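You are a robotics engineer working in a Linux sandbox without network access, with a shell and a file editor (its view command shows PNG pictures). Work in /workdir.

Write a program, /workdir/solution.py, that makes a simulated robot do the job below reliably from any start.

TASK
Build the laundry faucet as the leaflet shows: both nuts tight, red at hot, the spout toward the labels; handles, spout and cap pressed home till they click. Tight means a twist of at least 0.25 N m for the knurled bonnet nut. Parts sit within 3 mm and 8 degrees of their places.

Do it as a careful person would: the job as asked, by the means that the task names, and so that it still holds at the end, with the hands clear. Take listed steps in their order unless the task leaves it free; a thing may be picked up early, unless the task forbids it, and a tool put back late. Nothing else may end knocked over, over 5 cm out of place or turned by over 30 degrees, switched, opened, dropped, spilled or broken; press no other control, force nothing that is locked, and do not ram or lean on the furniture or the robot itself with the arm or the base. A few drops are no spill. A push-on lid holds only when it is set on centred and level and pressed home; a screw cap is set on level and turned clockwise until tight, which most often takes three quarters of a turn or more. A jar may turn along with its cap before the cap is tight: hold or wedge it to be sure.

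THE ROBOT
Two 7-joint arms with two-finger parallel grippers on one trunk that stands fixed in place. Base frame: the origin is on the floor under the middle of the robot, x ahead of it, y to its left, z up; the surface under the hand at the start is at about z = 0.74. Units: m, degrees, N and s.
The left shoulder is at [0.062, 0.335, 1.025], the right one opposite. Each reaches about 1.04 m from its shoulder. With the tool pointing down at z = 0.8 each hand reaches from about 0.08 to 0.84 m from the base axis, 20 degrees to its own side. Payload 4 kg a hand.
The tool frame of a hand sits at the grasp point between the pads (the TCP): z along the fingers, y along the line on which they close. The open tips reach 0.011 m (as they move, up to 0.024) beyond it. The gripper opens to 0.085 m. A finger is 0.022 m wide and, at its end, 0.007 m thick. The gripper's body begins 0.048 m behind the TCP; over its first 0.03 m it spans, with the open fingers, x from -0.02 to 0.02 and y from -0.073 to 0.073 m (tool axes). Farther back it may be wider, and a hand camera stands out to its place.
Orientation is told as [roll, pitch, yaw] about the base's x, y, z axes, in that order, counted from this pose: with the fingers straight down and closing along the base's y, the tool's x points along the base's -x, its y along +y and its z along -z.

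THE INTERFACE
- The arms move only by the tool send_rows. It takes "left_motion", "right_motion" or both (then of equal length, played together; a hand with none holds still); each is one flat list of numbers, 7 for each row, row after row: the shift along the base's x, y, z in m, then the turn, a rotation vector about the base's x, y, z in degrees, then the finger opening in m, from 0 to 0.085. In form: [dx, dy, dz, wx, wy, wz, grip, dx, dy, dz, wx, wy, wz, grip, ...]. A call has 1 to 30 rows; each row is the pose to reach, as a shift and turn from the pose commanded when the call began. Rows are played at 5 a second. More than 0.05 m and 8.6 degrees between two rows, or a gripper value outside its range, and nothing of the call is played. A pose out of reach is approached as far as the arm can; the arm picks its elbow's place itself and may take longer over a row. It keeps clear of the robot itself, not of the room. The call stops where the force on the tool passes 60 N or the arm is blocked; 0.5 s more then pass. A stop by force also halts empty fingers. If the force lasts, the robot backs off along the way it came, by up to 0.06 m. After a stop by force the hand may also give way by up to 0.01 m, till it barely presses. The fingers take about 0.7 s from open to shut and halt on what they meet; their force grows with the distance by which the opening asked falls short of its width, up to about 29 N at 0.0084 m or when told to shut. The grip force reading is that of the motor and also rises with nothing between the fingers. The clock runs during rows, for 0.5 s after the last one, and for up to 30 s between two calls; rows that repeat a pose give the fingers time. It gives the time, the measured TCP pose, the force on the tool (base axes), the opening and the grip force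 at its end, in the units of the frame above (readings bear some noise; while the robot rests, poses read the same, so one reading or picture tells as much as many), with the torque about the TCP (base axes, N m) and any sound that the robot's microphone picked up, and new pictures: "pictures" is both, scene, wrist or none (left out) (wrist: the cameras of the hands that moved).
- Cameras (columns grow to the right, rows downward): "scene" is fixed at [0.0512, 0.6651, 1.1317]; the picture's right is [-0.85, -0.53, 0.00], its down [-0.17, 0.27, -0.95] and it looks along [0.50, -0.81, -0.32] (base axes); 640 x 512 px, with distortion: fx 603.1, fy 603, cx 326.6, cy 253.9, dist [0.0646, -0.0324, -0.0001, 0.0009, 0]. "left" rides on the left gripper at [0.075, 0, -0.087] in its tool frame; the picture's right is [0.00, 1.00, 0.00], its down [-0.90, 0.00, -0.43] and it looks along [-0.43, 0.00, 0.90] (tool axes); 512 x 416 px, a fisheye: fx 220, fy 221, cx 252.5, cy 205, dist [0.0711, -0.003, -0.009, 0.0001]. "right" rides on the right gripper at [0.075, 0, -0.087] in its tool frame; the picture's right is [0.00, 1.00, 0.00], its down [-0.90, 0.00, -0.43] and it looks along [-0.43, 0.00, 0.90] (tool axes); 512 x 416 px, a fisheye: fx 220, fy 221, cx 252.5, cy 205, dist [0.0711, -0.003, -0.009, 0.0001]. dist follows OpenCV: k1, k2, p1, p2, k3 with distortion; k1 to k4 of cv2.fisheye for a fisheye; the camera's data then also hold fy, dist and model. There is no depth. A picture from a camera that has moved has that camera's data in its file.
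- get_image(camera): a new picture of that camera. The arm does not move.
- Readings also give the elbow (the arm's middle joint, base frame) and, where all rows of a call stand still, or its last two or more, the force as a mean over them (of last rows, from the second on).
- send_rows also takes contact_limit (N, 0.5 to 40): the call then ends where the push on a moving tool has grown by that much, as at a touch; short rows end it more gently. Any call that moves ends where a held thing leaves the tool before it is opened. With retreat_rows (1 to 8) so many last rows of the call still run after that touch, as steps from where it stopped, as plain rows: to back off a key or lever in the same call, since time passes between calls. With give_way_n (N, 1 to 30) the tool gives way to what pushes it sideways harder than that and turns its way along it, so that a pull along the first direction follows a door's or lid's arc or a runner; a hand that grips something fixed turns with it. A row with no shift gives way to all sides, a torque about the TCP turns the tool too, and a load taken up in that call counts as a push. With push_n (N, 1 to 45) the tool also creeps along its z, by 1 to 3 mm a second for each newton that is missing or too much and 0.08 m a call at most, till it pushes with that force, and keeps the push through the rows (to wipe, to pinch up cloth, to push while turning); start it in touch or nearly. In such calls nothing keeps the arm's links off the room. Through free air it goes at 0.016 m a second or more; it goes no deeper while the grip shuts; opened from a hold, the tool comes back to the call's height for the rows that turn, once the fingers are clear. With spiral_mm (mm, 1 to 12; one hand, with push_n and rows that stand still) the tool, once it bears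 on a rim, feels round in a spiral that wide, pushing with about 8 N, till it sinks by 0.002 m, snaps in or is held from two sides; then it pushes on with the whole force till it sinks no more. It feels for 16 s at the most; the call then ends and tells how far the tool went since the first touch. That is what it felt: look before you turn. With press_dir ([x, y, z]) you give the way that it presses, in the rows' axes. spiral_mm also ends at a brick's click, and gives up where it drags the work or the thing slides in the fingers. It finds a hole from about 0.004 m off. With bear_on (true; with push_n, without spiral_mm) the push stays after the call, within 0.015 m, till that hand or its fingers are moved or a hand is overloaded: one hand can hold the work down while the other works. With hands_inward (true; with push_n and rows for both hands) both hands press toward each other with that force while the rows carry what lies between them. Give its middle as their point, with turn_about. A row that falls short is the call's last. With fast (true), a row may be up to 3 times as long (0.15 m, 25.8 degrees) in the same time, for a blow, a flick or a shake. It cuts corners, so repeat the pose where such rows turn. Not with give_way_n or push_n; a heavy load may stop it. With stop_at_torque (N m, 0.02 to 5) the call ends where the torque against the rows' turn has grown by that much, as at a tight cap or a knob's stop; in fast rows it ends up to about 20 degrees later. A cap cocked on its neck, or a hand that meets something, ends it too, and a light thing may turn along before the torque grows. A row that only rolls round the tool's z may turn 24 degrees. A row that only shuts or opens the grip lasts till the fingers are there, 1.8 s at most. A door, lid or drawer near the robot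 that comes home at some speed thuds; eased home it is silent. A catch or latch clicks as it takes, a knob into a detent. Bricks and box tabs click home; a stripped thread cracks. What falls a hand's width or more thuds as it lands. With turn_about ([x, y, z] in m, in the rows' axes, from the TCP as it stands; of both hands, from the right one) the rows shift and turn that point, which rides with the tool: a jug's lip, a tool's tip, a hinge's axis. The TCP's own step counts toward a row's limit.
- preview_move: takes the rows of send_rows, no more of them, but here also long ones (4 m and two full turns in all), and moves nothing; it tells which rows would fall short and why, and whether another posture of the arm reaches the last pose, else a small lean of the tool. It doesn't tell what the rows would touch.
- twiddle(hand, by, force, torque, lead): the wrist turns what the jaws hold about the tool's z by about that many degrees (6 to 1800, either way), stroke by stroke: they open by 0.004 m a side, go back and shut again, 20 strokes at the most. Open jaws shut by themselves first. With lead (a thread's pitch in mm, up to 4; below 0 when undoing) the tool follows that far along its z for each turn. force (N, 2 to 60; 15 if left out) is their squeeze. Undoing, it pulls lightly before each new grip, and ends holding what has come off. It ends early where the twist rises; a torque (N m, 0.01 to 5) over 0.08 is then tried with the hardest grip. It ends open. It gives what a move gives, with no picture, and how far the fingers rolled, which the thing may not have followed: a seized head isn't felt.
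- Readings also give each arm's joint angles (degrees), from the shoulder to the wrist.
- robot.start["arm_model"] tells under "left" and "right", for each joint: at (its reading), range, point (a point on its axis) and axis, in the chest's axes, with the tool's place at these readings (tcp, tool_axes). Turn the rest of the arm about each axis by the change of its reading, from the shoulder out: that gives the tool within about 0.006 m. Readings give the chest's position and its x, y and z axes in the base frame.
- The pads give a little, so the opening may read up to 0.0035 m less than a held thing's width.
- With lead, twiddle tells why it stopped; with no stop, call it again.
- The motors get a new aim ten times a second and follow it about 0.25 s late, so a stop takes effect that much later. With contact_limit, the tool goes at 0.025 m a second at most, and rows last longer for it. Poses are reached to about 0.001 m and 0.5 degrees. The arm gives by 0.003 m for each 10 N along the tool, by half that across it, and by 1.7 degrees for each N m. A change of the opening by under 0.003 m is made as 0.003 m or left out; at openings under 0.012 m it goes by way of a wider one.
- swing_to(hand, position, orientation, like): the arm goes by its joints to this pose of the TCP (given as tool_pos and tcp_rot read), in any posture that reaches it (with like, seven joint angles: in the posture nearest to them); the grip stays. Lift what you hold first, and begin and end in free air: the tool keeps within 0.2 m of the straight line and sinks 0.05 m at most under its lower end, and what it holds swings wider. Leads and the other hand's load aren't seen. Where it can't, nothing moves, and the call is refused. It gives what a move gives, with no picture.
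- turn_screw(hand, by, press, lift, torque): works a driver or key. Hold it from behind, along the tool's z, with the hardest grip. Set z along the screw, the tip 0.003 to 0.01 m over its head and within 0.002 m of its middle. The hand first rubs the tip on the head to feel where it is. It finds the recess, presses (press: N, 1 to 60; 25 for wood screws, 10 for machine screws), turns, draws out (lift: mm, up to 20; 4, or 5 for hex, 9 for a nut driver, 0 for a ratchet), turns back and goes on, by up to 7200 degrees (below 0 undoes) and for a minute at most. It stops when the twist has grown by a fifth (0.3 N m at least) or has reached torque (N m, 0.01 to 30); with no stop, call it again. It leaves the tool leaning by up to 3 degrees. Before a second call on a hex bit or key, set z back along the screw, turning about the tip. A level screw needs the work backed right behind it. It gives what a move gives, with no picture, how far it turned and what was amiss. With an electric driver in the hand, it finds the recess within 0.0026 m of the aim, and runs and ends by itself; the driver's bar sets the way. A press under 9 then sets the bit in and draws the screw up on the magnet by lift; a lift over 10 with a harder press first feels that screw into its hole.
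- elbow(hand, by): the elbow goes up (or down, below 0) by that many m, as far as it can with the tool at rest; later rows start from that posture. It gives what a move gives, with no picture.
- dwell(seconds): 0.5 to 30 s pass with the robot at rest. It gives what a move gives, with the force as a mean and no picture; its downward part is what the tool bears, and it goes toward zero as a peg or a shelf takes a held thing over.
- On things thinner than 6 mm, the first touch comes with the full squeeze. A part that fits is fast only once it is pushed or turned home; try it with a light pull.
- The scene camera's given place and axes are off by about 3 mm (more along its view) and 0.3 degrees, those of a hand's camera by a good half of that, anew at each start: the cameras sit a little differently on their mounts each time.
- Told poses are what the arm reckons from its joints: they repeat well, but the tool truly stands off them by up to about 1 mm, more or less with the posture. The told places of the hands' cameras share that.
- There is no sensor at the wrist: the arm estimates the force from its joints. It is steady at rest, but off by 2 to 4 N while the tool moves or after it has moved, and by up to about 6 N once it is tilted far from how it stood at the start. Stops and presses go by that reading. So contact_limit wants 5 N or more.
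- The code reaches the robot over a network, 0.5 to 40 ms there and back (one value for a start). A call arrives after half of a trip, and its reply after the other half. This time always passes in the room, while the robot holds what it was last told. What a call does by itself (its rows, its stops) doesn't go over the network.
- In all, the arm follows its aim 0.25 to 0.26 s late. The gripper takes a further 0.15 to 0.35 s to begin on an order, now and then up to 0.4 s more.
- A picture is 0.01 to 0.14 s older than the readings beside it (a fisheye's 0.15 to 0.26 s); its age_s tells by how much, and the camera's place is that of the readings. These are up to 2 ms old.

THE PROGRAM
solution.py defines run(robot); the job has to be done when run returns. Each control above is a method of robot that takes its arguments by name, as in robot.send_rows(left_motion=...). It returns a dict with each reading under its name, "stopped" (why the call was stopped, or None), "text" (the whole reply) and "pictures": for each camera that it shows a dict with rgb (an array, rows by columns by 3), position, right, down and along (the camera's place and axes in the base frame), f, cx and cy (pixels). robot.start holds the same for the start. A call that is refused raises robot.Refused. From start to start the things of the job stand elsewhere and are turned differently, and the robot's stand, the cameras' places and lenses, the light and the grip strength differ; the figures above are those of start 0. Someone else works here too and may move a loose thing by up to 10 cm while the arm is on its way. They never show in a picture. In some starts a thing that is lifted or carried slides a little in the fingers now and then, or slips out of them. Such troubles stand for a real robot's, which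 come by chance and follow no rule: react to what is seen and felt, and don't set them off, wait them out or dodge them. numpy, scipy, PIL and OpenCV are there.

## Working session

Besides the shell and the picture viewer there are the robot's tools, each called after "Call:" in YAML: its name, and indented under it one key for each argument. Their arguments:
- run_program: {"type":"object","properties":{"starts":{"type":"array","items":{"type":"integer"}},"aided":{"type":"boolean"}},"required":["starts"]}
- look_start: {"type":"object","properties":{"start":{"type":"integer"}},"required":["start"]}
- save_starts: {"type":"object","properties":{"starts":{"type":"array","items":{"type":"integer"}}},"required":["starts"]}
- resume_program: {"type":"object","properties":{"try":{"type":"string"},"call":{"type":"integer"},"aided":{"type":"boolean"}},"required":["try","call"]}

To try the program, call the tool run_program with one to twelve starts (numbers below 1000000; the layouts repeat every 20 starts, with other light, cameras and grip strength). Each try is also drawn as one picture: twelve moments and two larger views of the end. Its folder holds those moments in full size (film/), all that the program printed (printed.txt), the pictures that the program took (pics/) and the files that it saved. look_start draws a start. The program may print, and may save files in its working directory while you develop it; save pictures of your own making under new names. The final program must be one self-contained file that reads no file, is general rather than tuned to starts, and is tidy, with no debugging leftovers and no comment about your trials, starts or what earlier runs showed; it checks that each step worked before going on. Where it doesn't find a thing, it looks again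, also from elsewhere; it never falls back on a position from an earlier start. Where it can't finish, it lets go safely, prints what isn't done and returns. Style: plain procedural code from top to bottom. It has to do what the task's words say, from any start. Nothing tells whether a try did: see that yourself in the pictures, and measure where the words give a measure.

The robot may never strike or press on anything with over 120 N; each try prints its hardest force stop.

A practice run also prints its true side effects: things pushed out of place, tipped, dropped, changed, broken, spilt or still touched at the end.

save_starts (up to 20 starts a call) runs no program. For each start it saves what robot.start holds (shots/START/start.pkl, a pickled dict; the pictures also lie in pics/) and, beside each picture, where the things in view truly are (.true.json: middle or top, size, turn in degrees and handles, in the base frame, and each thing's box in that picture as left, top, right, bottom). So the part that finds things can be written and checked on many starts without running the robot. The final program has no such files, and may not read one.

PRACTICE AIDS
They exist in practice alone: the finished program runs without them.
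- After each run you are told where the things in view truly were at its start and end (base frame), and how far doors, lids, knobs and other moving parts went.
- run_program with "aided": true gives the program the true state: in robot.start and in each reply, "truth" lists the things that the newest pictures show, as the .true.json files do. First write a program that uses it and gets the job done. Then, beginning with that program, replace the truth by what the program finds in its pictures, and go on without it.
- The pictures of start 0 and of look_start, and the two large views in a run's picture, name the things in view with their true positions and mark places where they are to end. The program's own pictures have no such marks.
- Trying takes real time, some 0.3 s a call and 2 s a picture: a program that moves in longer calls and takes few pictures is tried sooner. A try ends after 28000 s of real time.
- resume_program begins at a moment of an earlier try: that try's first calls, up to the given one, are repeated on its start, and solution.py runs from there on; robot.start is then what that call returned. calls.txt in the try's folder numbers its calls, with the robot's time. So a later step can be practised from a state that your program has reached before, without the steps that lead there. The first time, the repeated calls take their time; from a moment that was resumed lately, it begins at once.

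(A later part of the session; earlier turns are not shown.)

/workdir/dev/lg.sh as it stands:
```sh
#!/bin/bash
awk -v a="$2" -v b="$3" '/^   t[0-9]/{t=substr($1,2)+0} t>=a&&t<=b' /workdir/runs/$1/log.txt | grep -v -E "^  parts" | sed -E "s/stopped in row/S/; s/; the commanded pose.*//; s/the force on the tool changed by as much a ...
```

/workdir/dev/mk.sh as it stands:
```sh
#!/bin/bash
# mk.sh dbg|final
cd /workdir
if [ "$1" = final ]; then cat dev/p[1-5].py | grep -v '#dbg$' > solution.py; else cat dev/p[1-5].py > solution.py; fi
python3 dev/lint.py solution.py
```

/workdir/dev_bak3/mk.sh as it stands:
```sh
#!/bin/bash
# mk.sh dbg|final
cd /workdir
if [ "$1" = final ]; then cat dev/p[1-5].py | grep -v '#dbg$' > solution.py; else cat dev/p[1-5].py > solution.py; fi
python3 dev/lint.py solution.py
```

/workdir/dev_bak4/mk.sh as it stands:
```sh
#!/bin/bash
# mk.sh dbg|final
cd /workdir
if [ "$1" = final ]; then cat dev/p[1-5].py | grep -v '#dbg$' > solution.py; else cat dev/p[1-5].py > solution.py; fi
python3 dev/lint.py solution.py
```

```bash
cd /workdir; sed -n 1,330p dev/p4.py
```

```text
# ---------------------------------------------------------------- finding things

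def look_down(hand, point, z, yaw, grip=None):
    """Takes a picture with the camera straight over the point; None if the hand was stopped on its way."""
    return look(hand) if travel(hand, camera_over(point, z, yaw), yaw, grip, rest=2) else None


def locate_body(hand):
    """Looks for the faucet's body from one place over the table after another."""
    world["tag"] = "locate"  #dbg
    side = SIDE[hand]
    known = [] if world["body"] is None else [world["body"]]
    for x, y, *_ in known + [(0.5, 0.0), (0.5, -0.12 * side), (0.38, 0.05), (0.62, -0.05), (0.5, 0.2 * side)]:
        view = look_down(hand, (x, y - 0.04 * side), 1.0, 90.0 * side)
        body = view and find_body(view)
        if body is not None:
            world["body"] = body
            return True
    return False


def calibrate(hand):
    """Measures how the hand's camera sits on its mount, by looking at the labels from four sides."""
    for attempt in range(3):
        if (attempt or world["body"] is None) and not locate_body(hand):
            continue
        world["tag"] = "calibrate"  #dbg
        pictures, point = [], body_point(world["body"], 0, -0.02, 0)
        for yaw, z in ((90, 0.93), (30, 0.85), (120, 0.85), (210, 0.85)):
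            yaw *= SIDE[hand]
            move(hand, camera_over(point, z, yaw), yaw, 0.085, rest=2)
            pictures.append(look(hand)["picture"])
        body = find_body(make_view(pictures[0], np.zeros(6), world[hand]["gains"]))
        if body is not None:
            mount, body, good = fit_mount(pictures, world[hand]["gains"], body)
            if good:
                world[hand]["mount"], world["body"] = mount, body
                return True
    return False


def note_parts(hand, view):
    """Brings the list of loose parts up to date with what the view shows."""
    found = spot_parts(view, hand)
    world["loose"] = found + [old for old in world["loose"] if gap(old["foot"], view["origin"]) > 0.05 and
                              all(gap(old["foot"], new["foot"]) > 0.02 for new in found)]
    note("  parts", [(i["name"], np.round(i["foot"], 3).tolist(), round(float(i["score"]), 2)) for i in found])  #dbg


def look_close(name, foot, yaw):
    """Looks at a supposed part from straight above; gives its exact place, or None if it isn't there."""
    world["tag"] = name + " close"  #dbg
    hand, z = PARTS[name]["hand"], 0.86
    while overlap(camera_over(foot, z - 0.008, yaw), yaw, open_width(name)) > 0:
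        z += 0.01
    view = look_down(hand, foot, z, yaw, open_width(name))
    if view is None:
        return None
    note_parts(hand, view)
    foot = measure_part(view, name, foot, 0.009)
    if foot is None:
        return None
    item = {"name": name, "foot": foot, "tube": 0.0}
    if name == "spout":
        hub = foot + PARTS[name]["level"] * UP
        rough, clarity = tube_direction(view, hub, np.arange(0, 360, 2))
        item["tube"] = tube_direction(view, hub, rough + np.arange(-3, 3, 0.25))[0]
        note("  tube", item["tube"], clarity)  #dbg
        if clarity < 0.15:
            return None
    return item


def survey_spots(hand):
    """Places from over which this hand's camera sees its side of the table."""
    return [np.clip(at(world["body"], 0) + [x, y * SIDE[hand], 0], [0.3, -0.42, 0], [0.72, 0.42, 0]) for x, y in
            ((0, 0.3), (0, 0.08), (0.1, 0.4), (-0.1, 0.36), (-0.14, 0.15), (0.12, 0.2), (-0.1, -0.05), (0, -0.14))]


def find_part(name, near):
    """Finds a part of this kind: where one was seen last, or else from one place over the table after another."""
    hand = PARTS[name]["hand"]
    for yaw in (90.0 * SIDE[hand], 170.0 * SIDE[hand]):
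        tried = []
        for spot in [near] + survey_spots(hand):
            if spot is not None:
                world["tag"] = name + " survey"  #dbg
                view = look_down(hand, spot, 0.99, yaw)
                if view is not None:
                    note_parts(hand, view)
            for _ in range(4):
                left = [item for item in world["loose"] if item["name"] == name
                        and all(gap(item["foot"], foot) > 0.012 for foot in tried)]
                if not left:
                    break
                best = max(left, key=lambda item: item["score"] - (0 if near is None else 3 * gap(item["foot"], near)))
                tried.append(best["foot"])
                item = look_close(name, best["foot"], yaw)
                if item is not None:
                    return item
    return None


# ---------------------------------------------------------------- picking up

def open_width(name):
    return 2 * max(PARTS[name]["radii"]) + 0.02


def grasp_yaw(item, position, attempt):
    """A yaw at which the fingers have room; they take the spout's hub in line with its tube."""
    name = item["name"]
    hand = PARTS[name]["hand"]
    middle = 165.0 * SIDE[hand]
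    if name == "spout":
        swing = world["body"][2] - 90 - item["tube"]
        return min((middle + wrap(item["tube"] + angle - middle) for angle in (90, -90)),
                   key=lambda yaw: max(abs(yaw - middle), abs(wrap(yaw + swing - middle))))
    liked = (90, 90, 180, 135, 225)[attempt % 5]
    return SIDE[hand] * min(range(45, 271, 15), key=lambda yaw: abs(yaw - liked) * 2e-5 +
                            overlap(position, yaw * SIDE[hand], open_width(name), item["foot"]))


def held_foot(hand):
    """Where the foot of the held part is, if it hasn't slid in the fingers."""
    return reading(hand, "tool_pos") + world[hand]["axes"] @ world[hand]["held"]["offset"]


def holds(hand, width):
    """Whether the shut fingers have something of this width between them."""
    return abs(reading(hand, "width") - width) < 0.003


def still_held(hand):
    return holds(hand, PARTS[world[hand]["held"]["name"]]["width"])


def pick_up(item, attempt, sure):
    """Grips the part and lifts it; says whether it is in the hand."""
    name, foot = item["name"], item["foot"]
    part, opening = PARTS[name], open_width(name)
    hand, drop = part["hand"], part["tips"] + tip_length(part["width"])
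    grasp = foot + drop * UP
    yaw = grasp_yaw(item, grasp, attempt)
    if not travel(hand, foot + (part["height"] + 0.008 + tip_length(opening)) * UP, yaw, opening, rest=1):
        return False
    world["tag"] = name + " hover"  #dbg
    if not sure:
        centre, _, share = fit_ring(look(hand), foot + part["level"] * UP, part["radii"][0], 0.005, part["radii"][1:])
        note("  hover", name, np.round((centre - foot)[:2] * 1e3, 1), round(_ * 1e3, 2), round(share, 2))  #dbg
        if share < 0.3 or gap(centre, foot) > 0.003:
            return False
    settle(hand, grasp)
    if lower(hand, grasp[2], force=8, step=0.004):
        return False
    set_grip(hand, 0.0)
    offset = tool_axes(yaw).T @ (foot - reading(hand, "tool_pos")) * [1, 0, 1]
    world[hand].update(drop=drop, held={"name": name, "item": item, "gripped": offset, "offset": offset,
                                        "tube": item["tube"] - yaw})
    world["tag"] = name + " lifted"; DEV and look(hand)  #dbg
    if not still_held(hand):
        let_go(hand, opening)
        return False
    world["loose"] = [other for other in world["loose"] if gap(other["foot"], foot) > 0.02]
    if attempt == 0 and name != "spout":
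        world[hand]["vacated"].append(foot)
    if rise(hand, cruise_height(hand)) and still_held(hand):
        return True
    put_back(hand)
    return False


def dab_for_hole(hand, entered):
    """Dabs the held part down round the spot where it stopped, ever wider, till its foot sinks under this height."""
    touch = world[hand]["position"]
    for count in range(2, 26):
        note("  DAB", count - 2, np.round(held_foot(hand), 4))  #dbg
        if held_foot(hand)[2] < entered or not still_held(hand):
            return
        above = touch + 0.008 * UP + 0.0014 * np.sqrt(count) * heading(137.5 * count)
        rise(hand, above[2])
        move(hand, above)
        settle(hand, above)
        lower(hand, touch[2] - 0.025)
        unload(hand)


def put_back(hand):
    """Sets the held part down where it was taken from; says whether it stayed in the hand that long."""
    held = world[hand]["held"]
    world["tag"] = "put back"  #dbg
    yaw = held["item"]["tube"] - held["tube"]
    goal = held["item"]["foot"] - tool_axes(yaw) @ held["offset"]
    there = still_held(hand) and travel(hand, goal + 0.035 * UP, yaw, rest=2) and still_held(hand)
    if there:
        settle(hand, goal)
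        lower(hand, goal[2] - 0.006)
        unload(hand)
        if held["name"] == "spout":
            dab_for_hole(hand, held["item"]["foot"][2] + 0.012)
    world["near"] = reading(hand, "tool_pos")
    let_go(hand, open_width(held["name"]))
    return there


# ---------------------------------------------------------------- standing up a part that has fallen

def fallen_pose(name, point):
    """If this part lies or stands upside down here: its middle, a yaw at which to take it, and whether it lies."""
    part, tumble = PARTS[name], TUMBLES[name]
    hand, outer = part["hand"], part["radii"][0]
    world["tag"] = name + " fallen"  #dbg
    view = look_down(hand, point, cruise_height(hand), 90.0 * SIDE[hand])
    if view is None:
        return None
    top, radius, share = fit_ring(view, point + part["height"] * UP, outer, 0.015)
    note("  ring", np.round(top, 4), round(radius * 1e3, 1), round(share, 2), upside_down(view, name, top))  #dbg
    if share > 0.4 and abs(radius - outer) < 0.0012 and upside_down(view, name, top):
        return top - part["height"] / 2 * UP, tumble["yaw"], False
    handy = tumble["yaw"] + 10 * SIDE[hand]
    for foot, way, sides in grey_blocks(view):
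        note("  block", np.round(foot, 4), round(way), np.round(sides * 1e3, 1))  #dbg
        for axis, (length, width) in ((way, sides), (way + 90, sides[::-1])):
            if gap(foot, point) < 0.03 and within(length, tumble["length"]) and within(width, tumble["width"]):
                return foot + part["width"] / 2 * UP, handy + wrap(axis - handy, 180), True
    return None


def find_fallen(name):
    """Looks over the table for a part of this kind that has fallen over; gives its pose, or None."""
    hand, tried = PARTS[name]["hand"], []
    for spot in survey_spots(hand):
        world["tag"] = name + " fallen survey"  #dbg
        view = look_down(hand, spot, 0.99, 90.0 * SIDE[hand])
        rings = [item["foot"] for item in world["loose"] if item["name"] == name]
        for foot in rings + [block[0] for block in (grey_blocks(view) if view else [])]:
            this_side = SIDE[hand] * (foot[1] - world["body"][1]) > -0.13
            in_reach = this_side and gap(foot, SHOULDER * [1, SIDE[hand]]) < 0.76
            if in_reach and all(gap(foot, other) > 0.02 for other in tried):
                tried.append(foot)
                pose = fallen_pose(name, foot)
                if pose is not None:
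                    return pose
    return None


def regrasp(name, middle, yaw, lying, spot, turning):
    """Carries a fallen part to the spot, tipping it onto its next side if asked; says whether it is there."""
    part, opening = PARTS[name], 0.08 if lying else open_width(name)
    hand, facing, leans = part["hand"], TUMBLES[name]["yaw"], TUMBLES[name]["leans"] if turning else (0, 0)
    away_from_floor = -heading(yaw) * turning if lying else UP
    pinch = middle + (0.0145 - part["height"] / 2) * away_from_floor
    take = pinch - (tip_length(part["width"]) - 0.006) * tool_axes(yaw, leans[0])[:, 2]
    resting = spot + (part["width"] if lying != turning else part["height"]) / 2 * UP
    leave = resting + tool_axes(facing, leans[1]) @ tool_axes(yaw, leans[0]).T @ (take - middle)
    high, there = cruise_height(hand), False
    rise(hand, high)
    move(hand, at(take, high), yaw, opening, leans[0])
    move(hand, take + 0.045 * UP, step=0.025, rest=1)
    if gap(reading(hand, "tool_pos"), take) < 0.004 and not lower(hand, take[2], force=8, step=0.004):
        set_grip(hand, 0.0)
        if holds(hand, part["width"]) and rise(hand, take[2] + 0.045):
            move(hand, leave + 0.045 * UP, facing, lean=leans[1], rest=1)
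            there = holds(hand, part["width"])
    if there:
        lower(hand, leave[2] - 0.006, step=0.003)
        unload(hand)
    let_go(hand, opening)
    move(hand, world[hand]["position"], lean=0.0)
    return there


def tumbling_spot(hand):
    """A place on the hand's tray, cleared of its part, where the arm has room to lean."""
    vacated = world[hand]["vacated"]
    if hand == "right":
        return min(vacated, key=lambda point: abs(point[0] - LEANING_REACH))
    return max([np.mean(vacated[:4], axis=0)] + vacated[:4],
               key=lambda point: min([0.08] + [gap(point, item["foot"]) for item in world["loose"]]))


def stand_up(name):
    """Takes a fallen part to a free spot on its tray and tips it till it is upright; says whether it found one."""
    hand = PARTS[name]["hand"]
    pose = find_fallen(name) if world[hand]["vacated"] else None
    note("FALLEN", pose)  #dbg
    if pose is None:
        return False
    world["loose"] = [item for item in world["loose"] if gap(item["foot"], pose[0]) > 0.02]
    spot = world["near"] = tumbling_spot(hand)
    for turning in (False, True, True, True):
        if not regrasp(name, *pose, spot, turning):
            break
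        pose = fallen_pose(name, spot)
        note("POSE", pose)  #dbg
        if pose is None:
            break
    go_home(hand)
    return True


# ---------------------------------------------------------------- fitting

def working_yaw(hand):
    """A yaw with the fingers across the body, and a held spout pointing toward the labels."""
    held = world[hand]["held"]
    if held and held["name"] == "spout":
        return 165.0 * SIDE[hand] + wrap(world["body"][2] - 90 - held["tube"] - 165.0 * SIDE[hand])
    return handy_yaw(hand, world["body"][2], 180)


def look_at_place(hand, place, higher=0.0):
    """Looks down on one of the body's places, and finds the body anew if it has been moved."""
    for least in (0.45, 0.25, 0.25):
        before = world["body"]
        view = look_down(hand, body_point(before, PLACES[place], 0, 0), cruise_height(hand) + higher, working_yaw(hand))
        if view is None:
            break
        found = find_body(view)
        body, share = fit_body(view, before if found is None else found)
        note("  body", np.round(body, 4), found is not None, round(share, 2))  #dbg
        if found is None and (share < least or gap(body, before) > 0.004):
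            locate_body(hand)
            continue
        world["body"] = body
        if gap(body, before) < 0.008:
            return view
    return None
```

```bash
cd /workdir; sed -n 331,640p dev/p4.py; cat dev/p5.py
```

```text
def grip_at(hand, place, z, width):
    """Shuts the fingers, with their tips at this height, on what stands at a place; says whether it has this width."""
    if look_at_place(hand, place) is None:
        return False
    over = body_point(world["body"], PLACES[place], 0, z + 0.027 + tip_length(width))
    if not travel(hand, over, working_yaw(hand), width + 0.02, rest=1):
        return False
    settle(hand, over)
    if lower(hand, z + tip_length(width), force=8, step=0.004):
        return False
    set_grip(hand, 0.0)
    return holds(hand, width)


def grip_in_place(name, place):
    part = PARTS[name]
    return grip_at(part["hand"], place, part["rest"] + part["tips"], part["width"])


def draw_body_near(hand):
    """Slides the body a little, by its middle boss, toward an arm that would have to stretch for a valve."""
    way = max((SHOULDER * [1, side] - body_point(world["body"], along, 0, 0)[:2]
               for side in SIDE.values() for along in PLACES.values()), key=np.linalg.norm)
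    goal = world["body"][:2] + way / np.linalg.norm(way) * np.clip(np.linalg.norm(way) - EASY_REACH, 0, 0.046)
    for _ in range(2):
        if gap(world["body"], goal) < 0.006:
            return
        if grip_at(hand, "middle", PLATE + 0.004, BOSS_WIDTH):
            for _ in range(2):
                short = at(goal - reading(hand, "tool_pos")[:2], 0)
                move(hand, world[hand]["position"] + short, step=0.004, rest=2, free=False)
            move(hand, reading(hand, "tool_pos"), rest=2, free=False)
        let_go(hand, BOSS_WIDTH + 0.02)
        locate_body(hand)


def follow_slide(hand, view):
    """Notes where the spout's foot has gone if its top rim shows that it has slid, and so tipped, in the fingers."""
    held, axes = world[hand]["held"], world[hand]["axes"]
    foot, forward = reading(hand, "tool_pos") + axes @ held["gripped"], axes[:, 0]
    top = foot + PARTS["spout"]["level"] * UP
    centre, _, share = fit_ring(view, top + 0.003 * forward, 0.0113, 0.0035, (0.007,))
    slide = 1.35 * ((centre - top) @ forward - 0.001)
    note("  slide", round(slide * 1e3, 1), round(share, 2))  #dbg
    if share > 0.45 and slide > 0.0025:
        normals = np.array([turn(UP * angle) @ forward for angle in range(-16, 17, 4)])
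        riser_end = foot + (RISER_END - slide) * UP + RISER_RADIUS * normals
        shifts, strength = find_edges(view, riser_end, normals, 0.007,
                                      lambda rgb: np.minimum(rgb[..., 2] - rgb[..., :2].min(axis=2), 0))
        tipped = 1.3 * np.median(shifts) if np.median(strength) > 0.35 else 0.0
        sagged = 0.35 * slide * heading(world[hand]["yaw"] + held["tube"])
        held["offset"] = held["gripped"] + [tipped, 0, slide] - axes.T @ sagged
        note("  slid", np.round((held["offset"] - held["gripped"]) * 1e3, 1), np.round(np.median(strength), 1))  #dbg


def hover_over(name, place):
    """Brings the held part just over its place; says whether it got there."""
    hand, (radius, z), before = PARTS[name]["hand"], PARTS[name]["mark"], None
    for _ in range(4):
        world["tag"] = name + " aim"  #dbg
        view = look_at_place(hand, place, 0.015 if name == "spout" else 0.0)
        if view is None or not still_held(hand):
            return False
        if name == "spout":
            follow_slide(hand, view)
        target = body_point(world["body"], PLACES[place], 0, z)
        centre, found, share = fit_ring(view, target, radius, 0.002)
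        note("  mark", np.round((centre - target)[:2] * 1e3, 2), round((found - radius) * 1e3, 2), round(share, 2))  #dbg
        if share > 0.6 and abs(found - radius) < 0.0006 and gap(centre, target) < 0.002:
            target = centre
        yaw = working_yaw(hand)
        hover = at(target, world["tops"][place] + 0.02) - tool_axes(yaw) @ world[hand]["held"]["offset"]
        if not travel(hand, hover, yaw, rest=1):
            return False
        world["tag"] = name + " above"  #dbg
        share = fit_body(look(hand), world["body"], (0.0015,))[1]
        note("  above", round(share, 2), np.round(target, 4))  #dbg
        if share > 0.12 or before is not None and gap(before, target) < 0.002:
            settle(hand, hover)
            return still_held(hand) and gap(reading(hand, "tool_pos"), hover) < 0.002
        before = target
    return False


def insert(name):
    """Lowers the held part into its place, feeling for the hole if it stops early; says whether it is in."""
    part = PARTS[name]
    hand = part["hand"]
    lower(hand, part["rest"] - 0.007 + world[hand]["drop"], step=0.0025)
    unload(hand)
    note("  FOOT", name, round(held_foot(hand)[2], 4), True)  #dbg
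    if held_foot(hand)[2] > part["entered"] and still_held(hand) and not world["clicked"]:
        if name == "spout":
            dab_for_hole(hand, part["entered"])
        else:
            move(hand, world[hand]["position"], rest=3, free=False, push_n=8, spiral_mm=3)
        note("  FOOT after spiral", name, round(held_foot(hand)[2], 4))  #dbg
    down = part["rest"] - 0.005 < held_foot(hand)[2] < part["entered"]
    return still_held(hand) and (down or world["clicked"] and name in CLICKING)


def twirl(hand, way):
    """Turns the nut for a few strokes, down (1) or up (-1); gives how far, and whether it took the torque."""
    reply = world["robot"].twiddle(hand=hand, by=1080 * way, force=15, torque=0.4 if way > 0 else 1.0, lead=1.5 * way)
    world[hand].update(yaw=SIDE[hand] * (165.0 - reply[hand + "_joint angles"][6]), grip=reply[hand + "_width"])
    take_reply(hand, reply, False)
    log(hand, world[hand]["position"], "twiddle")  #dbg
    note("  rolled", repr(reply.get("fingers rolled")))  #dbg
    return float(reply.get("fingers rolled", 0.0)), "rose to the torque" in reply["text"]


def tighten(place):
    """Screws the nut down till it is tight; one that jams in its first turns is undone and started afresh."""
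    hand, turned = PARTS["nut"]["hand"], 0.0
    for _ in range(3):
        world["tag"] = "nut tighten"  #dbg
        tight = False
        if grip_in_place("nut", place):
            for _ in range(3):
                rolled, tight = twirl(hand, 1)
                turned += rolled
                if tight:
                    break
        if tight and turned < 700:
            tight, turned = False, max(0.0, turned + twirl(hand, -1)[0])
        let_go(hand, open_width("nut"))
        if tight:
            return True
    return False


def press_from_above(name, place):
    """Presses a part home with the shut finger tips, till it clicks or is felt to be down."""
    hand, top = PARTS[name]["hand"], world["tops"][place] + tip_length(0)
    for force in (30, 38, 40) if name in CLICKING else (12, 20, 30):
        world["tag"] = name + " press"  #dbg
        if look_at_place(hand, place) is None:
            continue
        travel(hand, body_point(world["body"], PLACES[place], 0, top + 0.012), working_yaw(hand), 0.0)
        if lower(hand, top - 0.012):
            note("  TOP", name, round((reading(hand, "tool_pos")[2] - top) * 1e3, 1))  #dbg
            press(hand, force)
            note("  TOP", name, round((reading(hand, "tool_pos")[2] - top) * 1e3, 1))  #dbg
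            down = -0.006 < reading(hand, "tool_pos")[2] - top < 0.0015
            if world["clicked"] or down and (name in PUSH_FITS or force == 40):
                return True
    return False


def spout_askew(place):
    """By how many degrees the spout in its socket points past the labels; not a number if its tube isn't seen."""
    part = PARTS["spout"]
    for higher in (0.0, 0.03, 0.06):
        world["tag"] = "spout direction"  #dbg
        view = look_at_place(part["hand"], place, higher)
        if view is not None:
            hub, wanted = at(world["body"], part["home"] + part["level"]), world["body"][2] - 90
            angle, clarity = tube_direction(view, hub, wanted + np.arange(-30, 30.1, 0.5))
            note("  direction", angle - wanted, round(clarity, 2))  #dbg
            if clarity > 0.12:
                return angle - wanted
    return np.nan


def aim_and_press_spout(place):
    """Turns the spout toward the labels before pressing it home, since the click locks its direction."""
    hand = PARTS["spout"]["hand"]
    for force in (28, 28, 38, 38):
        if world["clicked"]:
            return
        askew = spout_askew(place)
        if grip_in_place("spout", place):
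            if abs(askew) > 2.5:
                move(hand, world[hand]["position"], world[hand]["yaw"] - askew, rest=2, free=False)
            else:
                press(hand, force)
        let_go(hand, open_width("spout"))


def seen_in_place(name, place):
    """Whether the part shows at its place from above; a seat darkens its bore."""
    part = PARTS[name]
    world["tag"] = name + " check"  #dbg
    for higher in (0.0, 0.03):
        view = look_at_place(part["hand"], place, higher)
        if view is None:
            continue
        wanted = body_point(world["body"], PLACES[place], 0, part["home"] + part["level"])
        if name == "seat":
            brass = band_colour(view, at(wanted, VALVE_TOP), 0.0118, 0.0132)
            seen = band_colour(view, wanted, 0.001, 0.007).mean() < 0.39 * brass.mean()
            note("  seat dark", round(band_colour(view, wanted, 0.001, 0.007).mean() / brass.mean(), 2))  #dbg
        else:
            centre, radius, share = fit_ring(view, wanted, part["radii"][0], 0.002, part["radii"][1:])
            seen = (share > 0.45 and gap(centre, wanted) < 0.0025 and abs(radius - part["radii"][0]) < 0.002
                    and (name in ("nut", "collar", "handle") or colours_fit(view, name, centre)))
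            note("  check", name, np.round((centre - wanted)[:2] * 1e3, 1), round((radius - part["radii"][0]) * 1e3, 2), round(share, 2), seen)  #dbg
        if seen:
            return True
    return False


def fasten(name, place):
    """Makes fast a part that sits at its place; says whether it is."""
    if name == "nut":
        return tighten(place)
    if name == "spout":
        aim_and_press_spout(place)
    if (name in PUSH_FITS or name in CLICKING and not world["clicked"]) and not press_from_above(name, place):
        return False
    return name != "spout" or abs(spout_askew(place)) < 8


def sits_in_place(name, place, inserted):
    """Whether the part is at its place: by sight if it was put there, else by its width between the fingers."""
    if name == "seat":
        return seen_in_place(name, place)
    if inserted and (abs(spout_askew(place)) < 30 if name == "spout" else seen_in_place(name, place)):
        return True
    felt = grip_in_place(name, place)
    let_go(PARTS[name]["hand"], open_width(name))
    return felt


def fit_part(name, place):
    """Does one step of the leaflet; says whether it is done."""
    part = PARTS[name]
    hand, last, world["near"] = part["hand"], None, None
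    for attempt in range(7):
        note("STEP", name, place, attempt)  #dbg
        item = find_part(name, world["near"])
        if item is None:
            if name in TUMBLES and stand_up(name):
                continue
            return False
        sure = last is not None and gap(last, item["foot"]) < 0.003
        last = world["near"] = item["foot"]
        if not pick_up(item, attempt, sure):
            continue
        world["clicked"] = False
        inserted = hover_over(name, place) and insert(name)
        if inserted:
            world["near"] = held_foot(hand)
            if part["force"] and not (name in CLICKING and world["clicked"]):
                press(hand, part["force"])
            let_go(hand, open_width(name))
        elif put_back(hand) or gap(world["near"], body_point(world["body"], PLACES[place], 0, 0)) > 0.03:
            continue
        below, world["tops"][place] = world["tops"][place], max(world["tops"][place], part["home"] + part["height"])
        if sits_in_place(name, place, inserted):
            return fasten(name, place)
        world["tops"][place] = below
    return False


def build():
    """Works through the leaflet, one hand at a time, and stops at a step that can't be done."""
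    for hand in SIDE:
        go_home(hand)
    if not calibrate("right"):
        return
    go_home("right")
    if not calibrate("left"):
        return
    draw_body_near("left")
    busy = "left"
    for name, place in STEPS:
        if PARTS[name]["hand"] != busy:
            go_home(busy)
            busy = PARTS[name]["hand"]
        if not fit_part(name, place):
            return
        world["done"].append((name, place))


def withdraw():
    """Sets down what is still held and takes both hands clear."""
    for hand in SIDE:
        if world[hand]["held"]:
            put_back(hand)
        if reading(hand, "tool_pos")[2] < 1.02:
            go_home(hand)


def run(robot):
    world.update(robot=robot, reply=robot.start, body=None, loose=[], done=[], clicked=False, near=None,
                 tops={"hot": VALVE_TOP, "middle": CENTRE_TOP, "cold": VALVE_TOP})
    for hand in SIDE:
        axes = measured_axes(hand)
        world[hand] = {"position": reading(hand, "tool_pos"), "axes": axes, "yaw": bearing(axes[:, 1]) - 90,
                       "lean": 0.0, "grip": 0.085, "samples": 0, "free": True, "mount": np.zeros(6), "gains": None,
                       "drop": tip_length(0), "held": None, "vacated": []}
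    if robot.start["clock"] > 5: globals()["build"] = resumed  #dbg
    for stage in (build, withdraw):
        try:
            stage()
        except robot.Refused as refusal:
            print("The robot refused a move:", refusal)
    missing = [f"{name} ({place})" for name, place in STEPS if (name, place) not in world["done"]]
    print("Not done: " + ", ".join(missing) if missing else "The faucet is built.")
DEV = True  #dbg
def resumed():  #dbg
    for hand,(m,g) in {'right': ([-0.0002225617039889958, -0.0019552107389880246, -0.0008220834538866665, -0.17018703597309384, -0.23503053875957527, -0.046672631841471204], [1.0377616323976588, 1.0, 1.0100381587974372]), 'left': ([-0.0006539352831159335, -0.00190168452220311, 0.0013169665733179022, -0.3219712607628863, 0.40833299257984157, 0.05466932721014668], [0.963524924837525, 1.0, 1.0461356073698633])}.items():  #dbg
        world[hand].update(mount=np.array(m), gains=np.array(g), yaw=SIDE[hand]*(165.0-world["reply"][hand+"_joint angles"][6]), grip=float(reading(hand,"width")))  #dbg
        take_reply(hand, dict(world["reply"], text=""), False)  #dbg
    for v in [['left', 0.4352, 0.2647, 0.744], ['left', 0.4403, 0.3492, 0.744], ['left', 0.4995, 0.2603, 0.744], ['left', 0.5052, 0.3447, 0.744], ['left', 0.6083, 0.389, 0.744], ['left', 0.5676, 0.2562, 0.744], ['right', 0.6654, -0.2066, 0.744], ['left', 0.6475, 0.3358, 0.744], ['left', 0.642, 0.2514, 0.744], ['right', 0.4609, -0.1798, 0.744], ['right', 0.4562, -0.2392, 0.744], ['right', 0.5943, -0.2005, 0.744]]: world[v[0]]["vacated"].append(np.array(v[1:]))  #dbg
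    world.update(body=np.array([0.5916246282205014, 0.004012700855209799, 88.51660198340869]), tops={'hot': 0.865, 'middle': 0.885, 'cold': 0.865}, done=[('seat', 'hot'), ('seat', 'cold'), ('cartridge', 'hot'), ('cartridge', 'cold'), ('nut', 'hot'), ('nut', 'cold'), ('collar', 'middle'), ('handle', 'hot'), ('handle', 'cold'), ('red plug', 'hot'), ('blue plug', 'cold'), ('spout', 'middle'), ('float', 'middle')])  #dbg
    CASES=[("cap",1,40,(0.03,-0.02)),("cap",3,-65,(-0.04,-0.04)),("cap",2,0,(0.09,0.02))]  #dbg
    TN={"nut":"knurled bonnet nut","handle":"faucet handle","cap":"breaker cap","collar":"spout collar"}  #dbg
    hand=PARTS[CASES[0][0]]["hand"]; Y=90*SIDE[hand]  #dbg
    def tr(n): return [t for t in world["robot"].get_image(camera=hand)["truth"] if t["name"]==TN[n] and t["centre"][2]<0.8]  #dbg
    def show(tag,n): print("  ",tag,[(t["centre"],t["tilt"]) for t in tr(n)])  #dbg
    def carry(name,src,dst,yaw):  #dbg
        F=TUMBLES[name]["yaw"]; z=src[2]+0.017  #dbg
        travel(hand,at(src,z+0.05),F,0.08); lower(hand,z,8,0.004); set_grip(hand,0.0); rise(hand,0.88); move(hand,at(dst,0.88),F+yaw); move(hand,at(dst,z+0.02)); lower(hand,z-0.012); unload(hand); let_go(hand,0.08)  #dbg
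    def centre(name,near): return np.array(min(tr(name),key=lambda t:gap(t["centre"],near))["centre"])  #dbg
    for name,turns,yaw,off in CASES:  #dbg
        F=TUMBLES[name]["yaw"]  #dbg
        item=find_part(name,None); foot=item["foot"]; h=PARTS[name]["height"]  #dbg
        if hand=="right": world[hand]["vacated"].append(foot)  #dbg
        world["loose"]=[o for o in world["loose"] if gap(o["foot"],foot)>0.02]; spot=tumbling_spot(hand)  #dbg
        regrasp(name,foot+h/2*UP,F,False,spot,False)  #dbg
        keep=dict(TUMBLES[name])  #dbg
        if name=="collar": TUMBLES[name]["leans"]=(-25,58)  #dbg
        regrasp(name,spot+h/2*UP,F,False,spot,True); look_down(hand,spot,0.93,Y); TUMBLES[name].update(keep)  #dbg
        if turns>=2: regrasp(name,centre(name,spot),F,True,spot,True); look_down(hand,spot,0.93,Y)  #dbg
        if turns>=3: regrasp(name,centre(name,spot),F,False,spot,True); look_down(hand,spot,0.93,Y)  #dbg
        dst=foot+np.array(off+(0,)); carry(name,centre(name,spot),dst,yaw); look_down(hand,dst,0.93,Y); show("set "+name,name)  #dbg
        note("HOOK",name,turns,yaw,dst)  #dbg
        got=find_part(name,foot) if hand=="right" else None  #dbg
        print("mistaken" if got else "", "stand_up",stand_up(name)); look_down(hand,spot,0.95,Y); show("after",name)  #dbg
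        got=find_part(name,world["near"]); print(" found",got and got["foot"])  #dbg
        if got is None or gap(got["foot"],spot)>0.06: return  #dbg
        regrasp(name,got["foot"]+h/2*UP,F,False,foot,False); look_down(hand,spot,0.99,Y); note_parts(hand,look(hand))  #dbg
    print(fit_part(name,"middle") if hand=="right" else "")  #dbg
```

```bash
cd /workdir; cat runs/038_start1022/printed.txt; grep -n -E "HOOK|ring|block|POSE|FALLEN" runs/038_start1022/log.txt | cut -c1-200
```

```text
   set cap [([0.556, -0.229, 0.759], 90)]
 stand_up True
   after [([0.589, -0.201, 0.76], 0)]
 found [ 0.58817099 -0.20182973  0.744     ]
   set cap [([0.484, -0.251, 0.76], 180)]
 stand_up True
   after [([0.605, -0.193, 0.76], 180)]
 found None
Not done: cap (middle)
44:HOOK cap 1 40 [ 0.55372527 -0.23067076  0.744     ]
133:  ring [ 0.5573 -0.2294  0.776 ] 14.3 0.41 False
134:  block [ 0.5581 -0.2276  0.744 ] 135 [26.2 32.5]
135:FALLEN (array([ 0.55812108, -0.22763207,  0.7594    ]), -135.0, True)
148:  ring [ 0.5909 -0.214   0.776 ] 14.4 0.41 False
149:  block [ 0.5922 -0.2095  0.744 ] 90 [23. 33.]
150:POSE (array([ 0.59218204, -0.20948096,  0.7594    ]), -180.0, True)
163:  ring [ 0.589  -0.2011  0.776 ] 15.3 0.63 True
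164:POSE (array([ 0.58901454, -0.20109018,  0.76      ]), -180.0, False)
177:  ring [ 0.5857 -0.2039  0.776 ] 14.8 0.32 False
178:  block [ 0.5863 -0.198   0.744 ] 90 [23. 30.]
179:POSE (array([ 0.58627717, -0.1979817 ,  0.7594    ]), -180.0, True)
192:  ring [ 0.588  -0.2019  0.776 ] 14.7 0.73 False
193:  block [ 0.5892 -0.2011  0.744 ] 0 [32. 33.]
194:POSE None
285:HOOK cap 3 -65 [ 0.48390922 -0.25168002  0.744     ]
374:  ring [ 0.4831 -0.2517  0.776 ] 15.4 0.81 True
375:FALLEN (array([ 0.48310222, -0.25172033,  0.76      ]), -180.0, False)
388:  ring [ 0.5948 -0.201   0.776 ] 15.3 0.7 True
389:POSE (array([ 0.59479878, -0.20104714,  0.76      ]), -180.0, False)
402:  ring [ 0.5845 -0.2016  0.776 ] 14.5 0.34 False
403:  block [ 0.5847 -0.1959  0.744 ] 90 [23. 31.]
404:POSE (array([ 0.58467281, -0.19588158,  0.7594    ]), -180.0, True)
```

```bash
cd /workdir; sed -n 372,425p runs/038_start1022/log.txt | grep -v -E "^  parts" | sed -E "s/stopped in row/S/; s/; the commanded pose.*//; s/the force on the tool changed by as much as was asked/TOUCH/; s/\([a-z]+ hand\): //; s/'contact_limit'/CL/; s/  +/ /g" | cut -c1-260; echo; sed -n 176,194p runs/038_start1022/log.txt | grep -v -E "^  parts" | sed -E "s/stopped in row/S/; s/; the commanded pose.*//; s/the force on the tool changed by as much as was asked/TOUCH/; s/\([a-z]+ hand\): //; s/'contact_limit'/CL/; s/  +/ /g" | cut -c1-260
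```

```text
 t1197.1 r [ 476.9 -326.3 931. ] e [0.2 0. 0. ] [0.1, 0.0, -90.0] F [1.1, -0.1, 0.6] w 0.0501 0.0 
 shot 68 cap fallen
 ring [ 0.4831 -0.2517 0.776 ] 15.4 0.81 True
FALLEN (array([ 0.48310222, -0.25172033, 0.76 ]), -180.0, False)
 t1200.0 r [ 483.3 -250.7 931.4] e [0.2 1. 0.4] [0.0, -0.1, 180.0] F [1.2, -1.8, 0.0] w 0.0501 0.1 
 t1201.9 r [ 483.3 -251.8 820.9] e [ 0.2 -0.1 0.1] [0.1, -0.1, -179.8] F [-0.1, 0.5, -0.2] w 0.0501 0.1 
 t1204.8 r [ 483.2 -251.8 775.4] e [ 0.1 -0.1 -0.4] [0.1, -0.2, -179.8] F [1.7, 0.2, 2.1] w 0.0501 0.0 {CL: 8} 
 t1206.6 r [ 483.3 -251.8 775.5] e [ 0.2 -0.1 -0.3] [0.1, -0.2, -179.8] F [1.7, 0.1, 2.2] w 0.03 29.1 
 t1207.5 r [ 482.5 -251.6 820.8] e [-0.6 0.1 0. ] [0.0, 0.0, -179.8] F [0.2, -0.5, 0.2] w 0.03 29.2 
 t1208.8 r [ 594.4 -200.1 820.5] e [ 0.1 0.4 -0.3] [0.1, 0.1, -179.8] F [1.8, 0.2, 0.7] w 0.03 28.4 
 t1212.9 r [ 594.5 -200.3 775.5] e [0.2 0.2 5.7] [0.0, 0.0, -179.8] F [1.4, 0.6, 1.4] w 0.03 28.6 {CL: 6.0} S 17 TOUCH
 t1214.2 r [ 594.5 -200.3 775.5] e [0.2 0.2 0. ] [0.0, 0.0, -179.8] F [1.6, 0.8, 1.0] w 0.0501 0.1 
 t1215.9 r [ 594.2 -200.5 931.1] e [-0.1 -0. 0.1] [0.0, 0.1, -179.8] F [1.0, 0.8, 0.5] w 0.0501 0.0 
 t1216.6 r [ 594.3 -200.6 930.8] e [ 0. -0.1 -0.2] [0.0, 0.0, -179.8] F [1.0, 0.8, 0.9] w 0.0501 0.0 
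 t1220.0 r [ 594.3 -275.6 930.7] e [ 0. -0.1 -0.3] [0.2, 0.0, -90.1] F [0.4, -0.1, 1.7] w 0.0501 0.1 
 shot 69 cap fallen
 ring [ 0.5948 -0.201 0.776 ] 15.3 0.7 True
POSE (array([ 0.59479878, -0.20104714, 0.76 ]), -180.0, False)
 t1223.1 r [ 602.2 -206. 931.6] e [-1.2 -5. 0.6] [-0.3, -27.0, -173.5] F [2.8, -1.0, 0.6] w 0.0501 0.1 
 t1224.8 r [ 603.1 -201.8 818.1] e [-0.3 -0.8 -0.4] [0.2, -26.9, -174.2] F [2.0, -1.5, 0.3] w 0.0501 0.0 
 t1227.7 r [ 603.2 -201.6 773.6] e [0.1 0.2 0.1] [-0.3, -27.1, -173.5] F [2.9, -1.0, 0.8] w 0.0501 0.1 {CL: 8} 
 t1229.0 r [ 603.3 -201.6 773.6] e [0.2 0.2 0.1] [-0.3, -27.1, -173.5] F [2.9, -1.0, 0.8] w 0.0303 29.2 
 t1229.9 r [ 603.6 -201.5 818.9] e [0.5 0.3 0.4] [-0.3, -27.0, -173.5] F [2.4, -1.3, -0.3] w 0.0303 28.5 
 t1233.0 r [ 583.5 -200.6 816.6] e [-0. -0.1 0.4] [0.3, 44.8, -179.7] F [-0.4, -0.2, -1.9] w 0.0303 29.2 
 t1237.1 r [ 583.5 -200.4 774.1] e [-0. 0.1 8.9] [0.1, 45.2, -179.9] F [-0.4, 0.2, 0.8] w 0.0303 29.0 {CL: 6.0} S 18 TOUCH
 t1238.2 r [ 583.5 -200.4 774. ] e [-0. 0.1 -0.1] [0.1, 45.2, -179.9] F [0.1, 0.2, -0.2] w 0.0504 0.1 
 t1239.9 r [ 583.6 -200.6 930.8] e [ 0.1 -0.1 -0.2] [0.0, 45.1, -179.9] F [0.4, -0.6, -0.6] w 0.0504 0.1 
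 t1241.8 r [ 583. -200.4 931.1] e [-0.5 0.2 0.1] [0.0, -0.2, 179.9] F [1.8, -0.2, -0.8] w 0.0504 0.1 
 t1245.2 r [ 593.9 -275.7 930.7] e [-0.4 -0.2 -0.3] [0.2, 0.2, -89.9] F [1.2, 0.7, 0.7] w 0.0504 0.1 
 shot 70 cap fallen
 ring [ 0.5845 -0.2016 0.776 ] 14.5 0.34 False
 block [ 0.5847 -0.1959 0.744 ] 90 [23. 31.]
POSE (array([ 0.58467281, -0.19588158, 0.7594 ]), -180.0, True)
 t1248.5 r [ 590.9 -198.7 930.4] e [-0.9 -2.8 -0.6] [0.0, -28.7, -177.3] F [2.3, -0.5, 0.4] w 0.0804 0.0 
 t1250.2 r [ 592.1 -195.8 819. ] e [ 0.3 0.1 -0.4] [-0.1, -28.7, -177.2] F [2.5, -2.0, 0.1] w 0.0804 0.0 
 t1253.1 r [ 591.6 -195.8 774.3] e [-0.5 0. -0.1] [-0.1, -28.7, -177.1] F [2.1, -1.4, 0.6] w 0.0804 0.1 {CL: 8} 
 t1255.1 r [ 591.3 -195.9 774.3] e [-0.8 -0.1 -0.1] [-0.1, -28.7, -177.1] F [1.6, -1.3, 0.5] w 0.0309 28.0 
 t1256.3 r [ 591.8 -195.9 819.7] e [-0.3 -0.1 0.3] [0.2, -28.9, -177.3] F [1.8, -0.6, 0.1] w 0.0201 0.1 S 2 the held thing left the tool
 t1257.8 r [ 591.7 -195.9 819.9] e [-0.1 0. 0.2] [0.2, -29.0, -177.3] F [1.8, -0.6, 0.3] w 0.0801 0.0 
 t1259.8 r [ 591.7 -195.7 930.6] e [-0.1 0.2 -0.4] [0.1, -28.7, -177.3] F [3.4, -1.2, -0.4] w 0.0801 0.2 
 t1261.2 r [ 592.2 -196.2 931.4] e [ 0.5 -0.5 0.8] [0.1, -0.5, -177.1] F [1.4, -0.2, 0.4] w 0.0801 0.0 
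 t1263.1 r [ 591.8 -196.5 990.3] e [-0.1 -0.5 -0.7] [-0.2, 0.0, -177.1] F [1.7, -0.7, 0.6] w 0.0801 0.0 
 t1269.1 r [ 400.4 -340.5 1030.3] e [0. 0. 0.] [0.1, 0.0, -90.3] F [1.4, -0.9, 0.3] w 0.0801 0.2 home 
 t1271.0 r [ 593.4 -274.7 949.1] e [-0.9 0.8 -0.9] [0.0, 0.0, -89.7] F [0.9, 0.4, 0.9] w 0.0801 0.0 
 shot 71 cap fallen
 t1272.1 r [ 595. -275.9 991. ] e [ 0.7 -0.4 1. ] [0.0, 0.0, -89.7] F [0.5, -0.8, 0.1] w 0.0801 0.0 
 shot 72 cap survey
 t1273.8 r [ 605. -270.8 930.9] e [-0.3 -0.5 -0.1] [0.0, 0.0, -90.2] F [1.1, -0.3, -0.4] w 0.0501 0.0 
 t1275.3 r [ 605.6 -270.5 859.6] e [ 0.3 -0.2 -0.4] [0.0, 0.0, -90.2] F [1.5, 1.1, 0.9] w 0.0501 0.1 
 shot 73 cap close
 measure cap [ 0.6066 -0.1948 0.77 ] d [1.4 0.5] dr -0.72 share 0.53 True
 t1276.5 r [ 605.7 -270. 931. ] e [0.3 0.3 0. ] [0.1, 0.1, -90.3] F [0.7, 0.0, -0.2] w 0.0501 0.0 

 shot 32 cap fallen
 ring [ 0.5857 -0.2039 0.776 ] 14.8 0.32 False
 block [ 0.5863 -0.198 0.744 ] 90 [23. 30.]
POSE (array([ 0.58627717, -0.1979817 , 0.7594 ]), -180.0, True)
 t962.5 r [ 593.2 -201.4 931.2] e [-0.2 -3.4 0.2] [-0.3, -28.6, -176.7] F [1.6, -0.1, -0.6] w 0.0804 0.0 
 t964.2 r [ 593.8 -197.7 819.3] e [ 0.4 0.3 -0.1] [0.2, -28.4, -176.9] F [2.2, -0.7, 0.8] w 0.0804 0.2 
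 t967.1 r [ 593.5 -198. 774.7] e [-0.3 -0.3 0.3] [-0.4, -28.6, -176.6] F [1.4, -0.7, 0.7] w 0.0804 0.1 {CL: 8} 
 t968.4 r [ 593.5 -197.9 774.9] e [-0.3 -0.2 0.5] [-0.4, -28.5, -176.6] F [1.3, -0.7, 0.9] w 0.0309 28.9 
 t969.3 r [ 593.6 -198.3 819.4] e [-0.2 -0.6 0. ] [-0.4, -28.5, -176.6] F [1.7, -0.1, 0.3] w 0.0309 29.1 
 t972.4 r [ 581.9 -200.9 816.5] e [ 0.2 -0.4 0.7] [0.0, 45.0, -179.8] F [-0.9, 0.3, -1.7] w 0.0309 28.3 
 t976.5 r [ 582.1 -200.3 772.8] e [0.3 0.3 8. ] [0.0, 45.2, -179.8] F [-0.6, -0.2, 0.4] w 0.0309 28.6 {CL: 6.0} S 18 TOUCH
 t978.0 r [ 581.3 -200.4 772.7] e [-0.5 0.2 -0.1] [0.0, 45.2, 179.7] F [0.6, -1.4, -0.7] w 0.0801 0.1 
 t979.9 r [ 581.9 -200. 931.3] e [0.1 0.6 0.3] [-0.1, 45.2, 179.7] F [0.7, 0.0, -1.0] w 0.0801 0.1 
 t981.9 r [ 581.7 -200.1 930.8] e [-0.1 0.4 -0.3] [0.0, -0.2, -179.9] F [2.3, 0.1, 0.4] w 0.0801 0.1 
 t985.2 r [ 594.1 -275.2 931.2] e [-0.2 0.3 0.2] [0.1, -0.1, -89.9] F [1.0, 1.3, -0.9] w 0.0801 0.1 
 shot 33 cap fallen
 ring [ 0.588 -0.2019 0.776 ] 14.7 0.73 False
 block [ 0.5892 -0.2011 0.744 ] 0 [32. 33.]
POSE None
```

```bash
cd /workdir; cat dev/mkres.py; cat dev/h9.tpl | head -5; cat dev/summ.sh; ls runs | tail -30
```

```text
# mkres.py RUN 'step name' place hookfile : embeds the program's state at that step of a logged run
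import sys,glob,pickle,re,numpy as np
run,name,place,hook=sys.argv[1:5]
d=glob.glob('/workdir/runs/'+run+'*')[0]; L=open(d+'/log.txt').read()
i=L.index(f'STEP {name} {place} 0'); t=float(re.findall(r'^   t([\d.]+)',L[:i],re.M)[-1]); n=int(re.search(r'shot (\d+)',L[i:]).group(1))
st={}
for k in range(1,n+1):
    x=pickle.load(open(d+'/v%03d.pkl'%k,'rb')); st[x[3]]=(x[1].tolist(),np.array(x[8]['gains']).tolist())
vac=[]
for k in range(1,n):
    y=pickle.load(open(d+'/v%03d.pkl'%k,'rb'))
    if y[2] and 'lifted' in y[2]: vac.append([y[3],float(y[4][0]),float(y[4][1]),0.744]) if 'spout' not in y[2] else 0
calls=[l.split() for l in open(d+'/calls.txt') if l[0].isdigit()]
call=max(int(c[0]) for c in calls if float(c[1])<=t+0.11)
src=f'''def resumed():
    for hand,(m,g) in {st!r}.items():
        world[hand].update(mount=np.array(m), gains=np.array(g), yaw=SIDE[hand]*(165.0-world["reply"][hand+"_joint angles"][6]), grip=float(reading(hand,"width")))
        take_reply(hand, dict(world["reply"], text=""), False)
    for v in {vac!r}: world[v[0]]["vacated"].append(np.array(v[1:]))
    world.update(body=np.array({x[8]['body'].tolist()!r}), tops={x[8]['tops']!r}, done={x[8]['done']!r})
'''+''.join('    '+l for l in open(hook))
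open('/workdir/dev/p5.py','w').write(''.join(l+'  #dbg\n' for l in src.split('\n') if l.strip()))
print(d.split('/')[-1],'call',call,'t',t)
TN={"nut":"knurled bonnet nut","handle":"faucet handle","cap":"breaker cap","collar":"spout collar"}
hand=PARTS[CASES[0][0]]["hand"]; Y=90*SIDE[hand]
def tr(n): return [t for t in world["robot"].get_image(camera=hand)["truth"] if t["name"]==TN[n] and t["centre"][2]<0.8]
def show(tag,n): print("  ",tag,[(t["centre"],t["tilt"]) for t in tr(n)])
def carry(name,src,dst,yaw):
#!/bin/bash
# unusual events of a batch
for d in /workdir/runs/$1*; do echo "== $(basename $d) $(tail -1 $d/printed.txt | cut -c1-200)"; grep -E "^STEP.* [1-9]$|spiral [a-z]|TOP|heard: [^s]|left the tool|direction|blocked|fell short|falls short|survey|locate" $d/log.txt | sed -E 's/^   t([0-9.]+) .*(heard: [a-z]+).*/  t\1 \2/; s/^   t([0-9.]+) . (\[[^]]*\]).*left the tool.*/  t\1 \2 LEFT/; s/shot [0-9]+ //' | grep -v "spout direction" | cut -c1-120 | uniq -c | sed 's/^ *1 //' | tr '\n' '|' | sed 's/  */ /g'; echo; done
032_start801
032_start823
032_start845
032_start866
032_start887
032_start909
032_start930
032_start951
032_start973
032_start996
033_start951
034_start1012
034_start1013
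034_start1014
034_start1015
034_start1016
034_start1017
034_start1018
034_start1019
034_start1020
034_start1021
034_start1022
034_start1023
035_start1014
035_start1016
035_start1021
035_start1022
036_start1014
037_start1016
038_start1022
```

```bash
cd /workdir; (echo 'CASES=[("collar",1,40,(0.0,-0.03)),("collar",1,-60,(-0.01,-0.04))]'; cat dev/h9.tpl) > dev/h9.py; python3 dev/mkres.py 034_start1021 collar middle dev/h9.py; dev/mk.sh dbg
```

```text
034_start1021 call 211 t 502.1
unused top: []
1304 lines; long: []
```

Call:
resume_program:
  try: "034_start1021"
  call: 211
  aided: true

```text
start 1021: the program ran to its end; ended at 502 s after 1 calls; force stops 0; side effects: none; picture: runs/039_start1021/film.png
truly, at the start (base frame, m): faucet body middle [0.424, -0.089, 0.776], turned 1.0 degrees; rubber valve seat middle [0.357, 0.219, 0.748], turned -91.0 degrees; valve cartridge middle [0.422, 0.218, 0.764], turned -91.0 degrees; red index plug middle [0.358, -0.311, 0.752], turned -101.0 degrees; rubber valve seat middle [0.355, 0.134, 0.748], turned -91.0 degrees; valve cartridge middle [0.42, 0.133, 0.764], turned -91.0 degrees; blue index plug middle [0.347, -0.37, 0.752], turned -101.0 degrees; spout collar middle [0.558, -0.359, 0.753], turned -101.0 degrees; breaker float middle [0.489, -0.346, 0.755], turned -101.0 degrees; knurled bonnet nut middle [0.49, 0.216, 0.752], turned -91.0 degrees; faucet handle middle [0.565, 0.215, 0.758], turned -91.0 degrees; knurled bonnet nut middle [0.488, 0.131, 0.752], turned -91.0 degrees; faucet handle middle [0.563, 0.13, 0.758], turned -91.0 degrees; swing spout middle [0.463, -0.473, 0.786], turned -101.0 degrees; breaker cap middle [0.417, -0.347, 0.76], turned -101.0 degrees;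 teal spout tray middle [0.448, -0.399, 0.757], turned -101.0 degrees
truly, at the end (base frame, m): faucet body middle [0.424, -0.088, 0.776], turned 0.0 degrees; rubber valve seat middle [0.373, -0.087, 0.796], turned 0.0 degrees; valve cartridge middle [0.374, -0.088, 0.821], turned -1.0 degrees; red index plug middle [0.358, -0.311, 0.752], turned -101.0 degrees; rubber valve seat middle [0.475, -0.087, 0.796], turned -4.0 degrees; valve cartridge middle [0.476, -0.087, 0.821], turned -1.0 degrees; blue index plug middle [0.347, -0.37, 0.752], turned -101.0 degrees; spout collar middle [0.558, -0.359, 0.753], turned -101.0 degrees; breaker float middle [0.489, -0.346, 0.755], turned -101.0 degrees; knurled bonnet nut middle [0.475, -0.087, 0.812], turned -20.0 degrees; faucet handle middle [0.565, 0.215, 0.758], turned -91.0 degrees; knurled bonnet nut middle [0.374, -0.088, 0.812], turned -21.0 degrees; faucet handle middle [0.563, 0.13, 0.758], turned -91.0 degrees; swing spout middle [0.463, -0.473, 0.786], turned -101.0 degrees; breaker cap middle [0.417, -0.347, 0.76], turned -101.0 degrees; teal spout tray middle [0.448, -0.399, 0.757], turned -101.0 degrees
The robot refused a move: 0.0852 is not a number from 0 to 0.085
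Not done: collar (middle), handle (hot), handle (cold), red plug (hot), blue plug (cold), spout (middle), float (middle), cap (middle)
```

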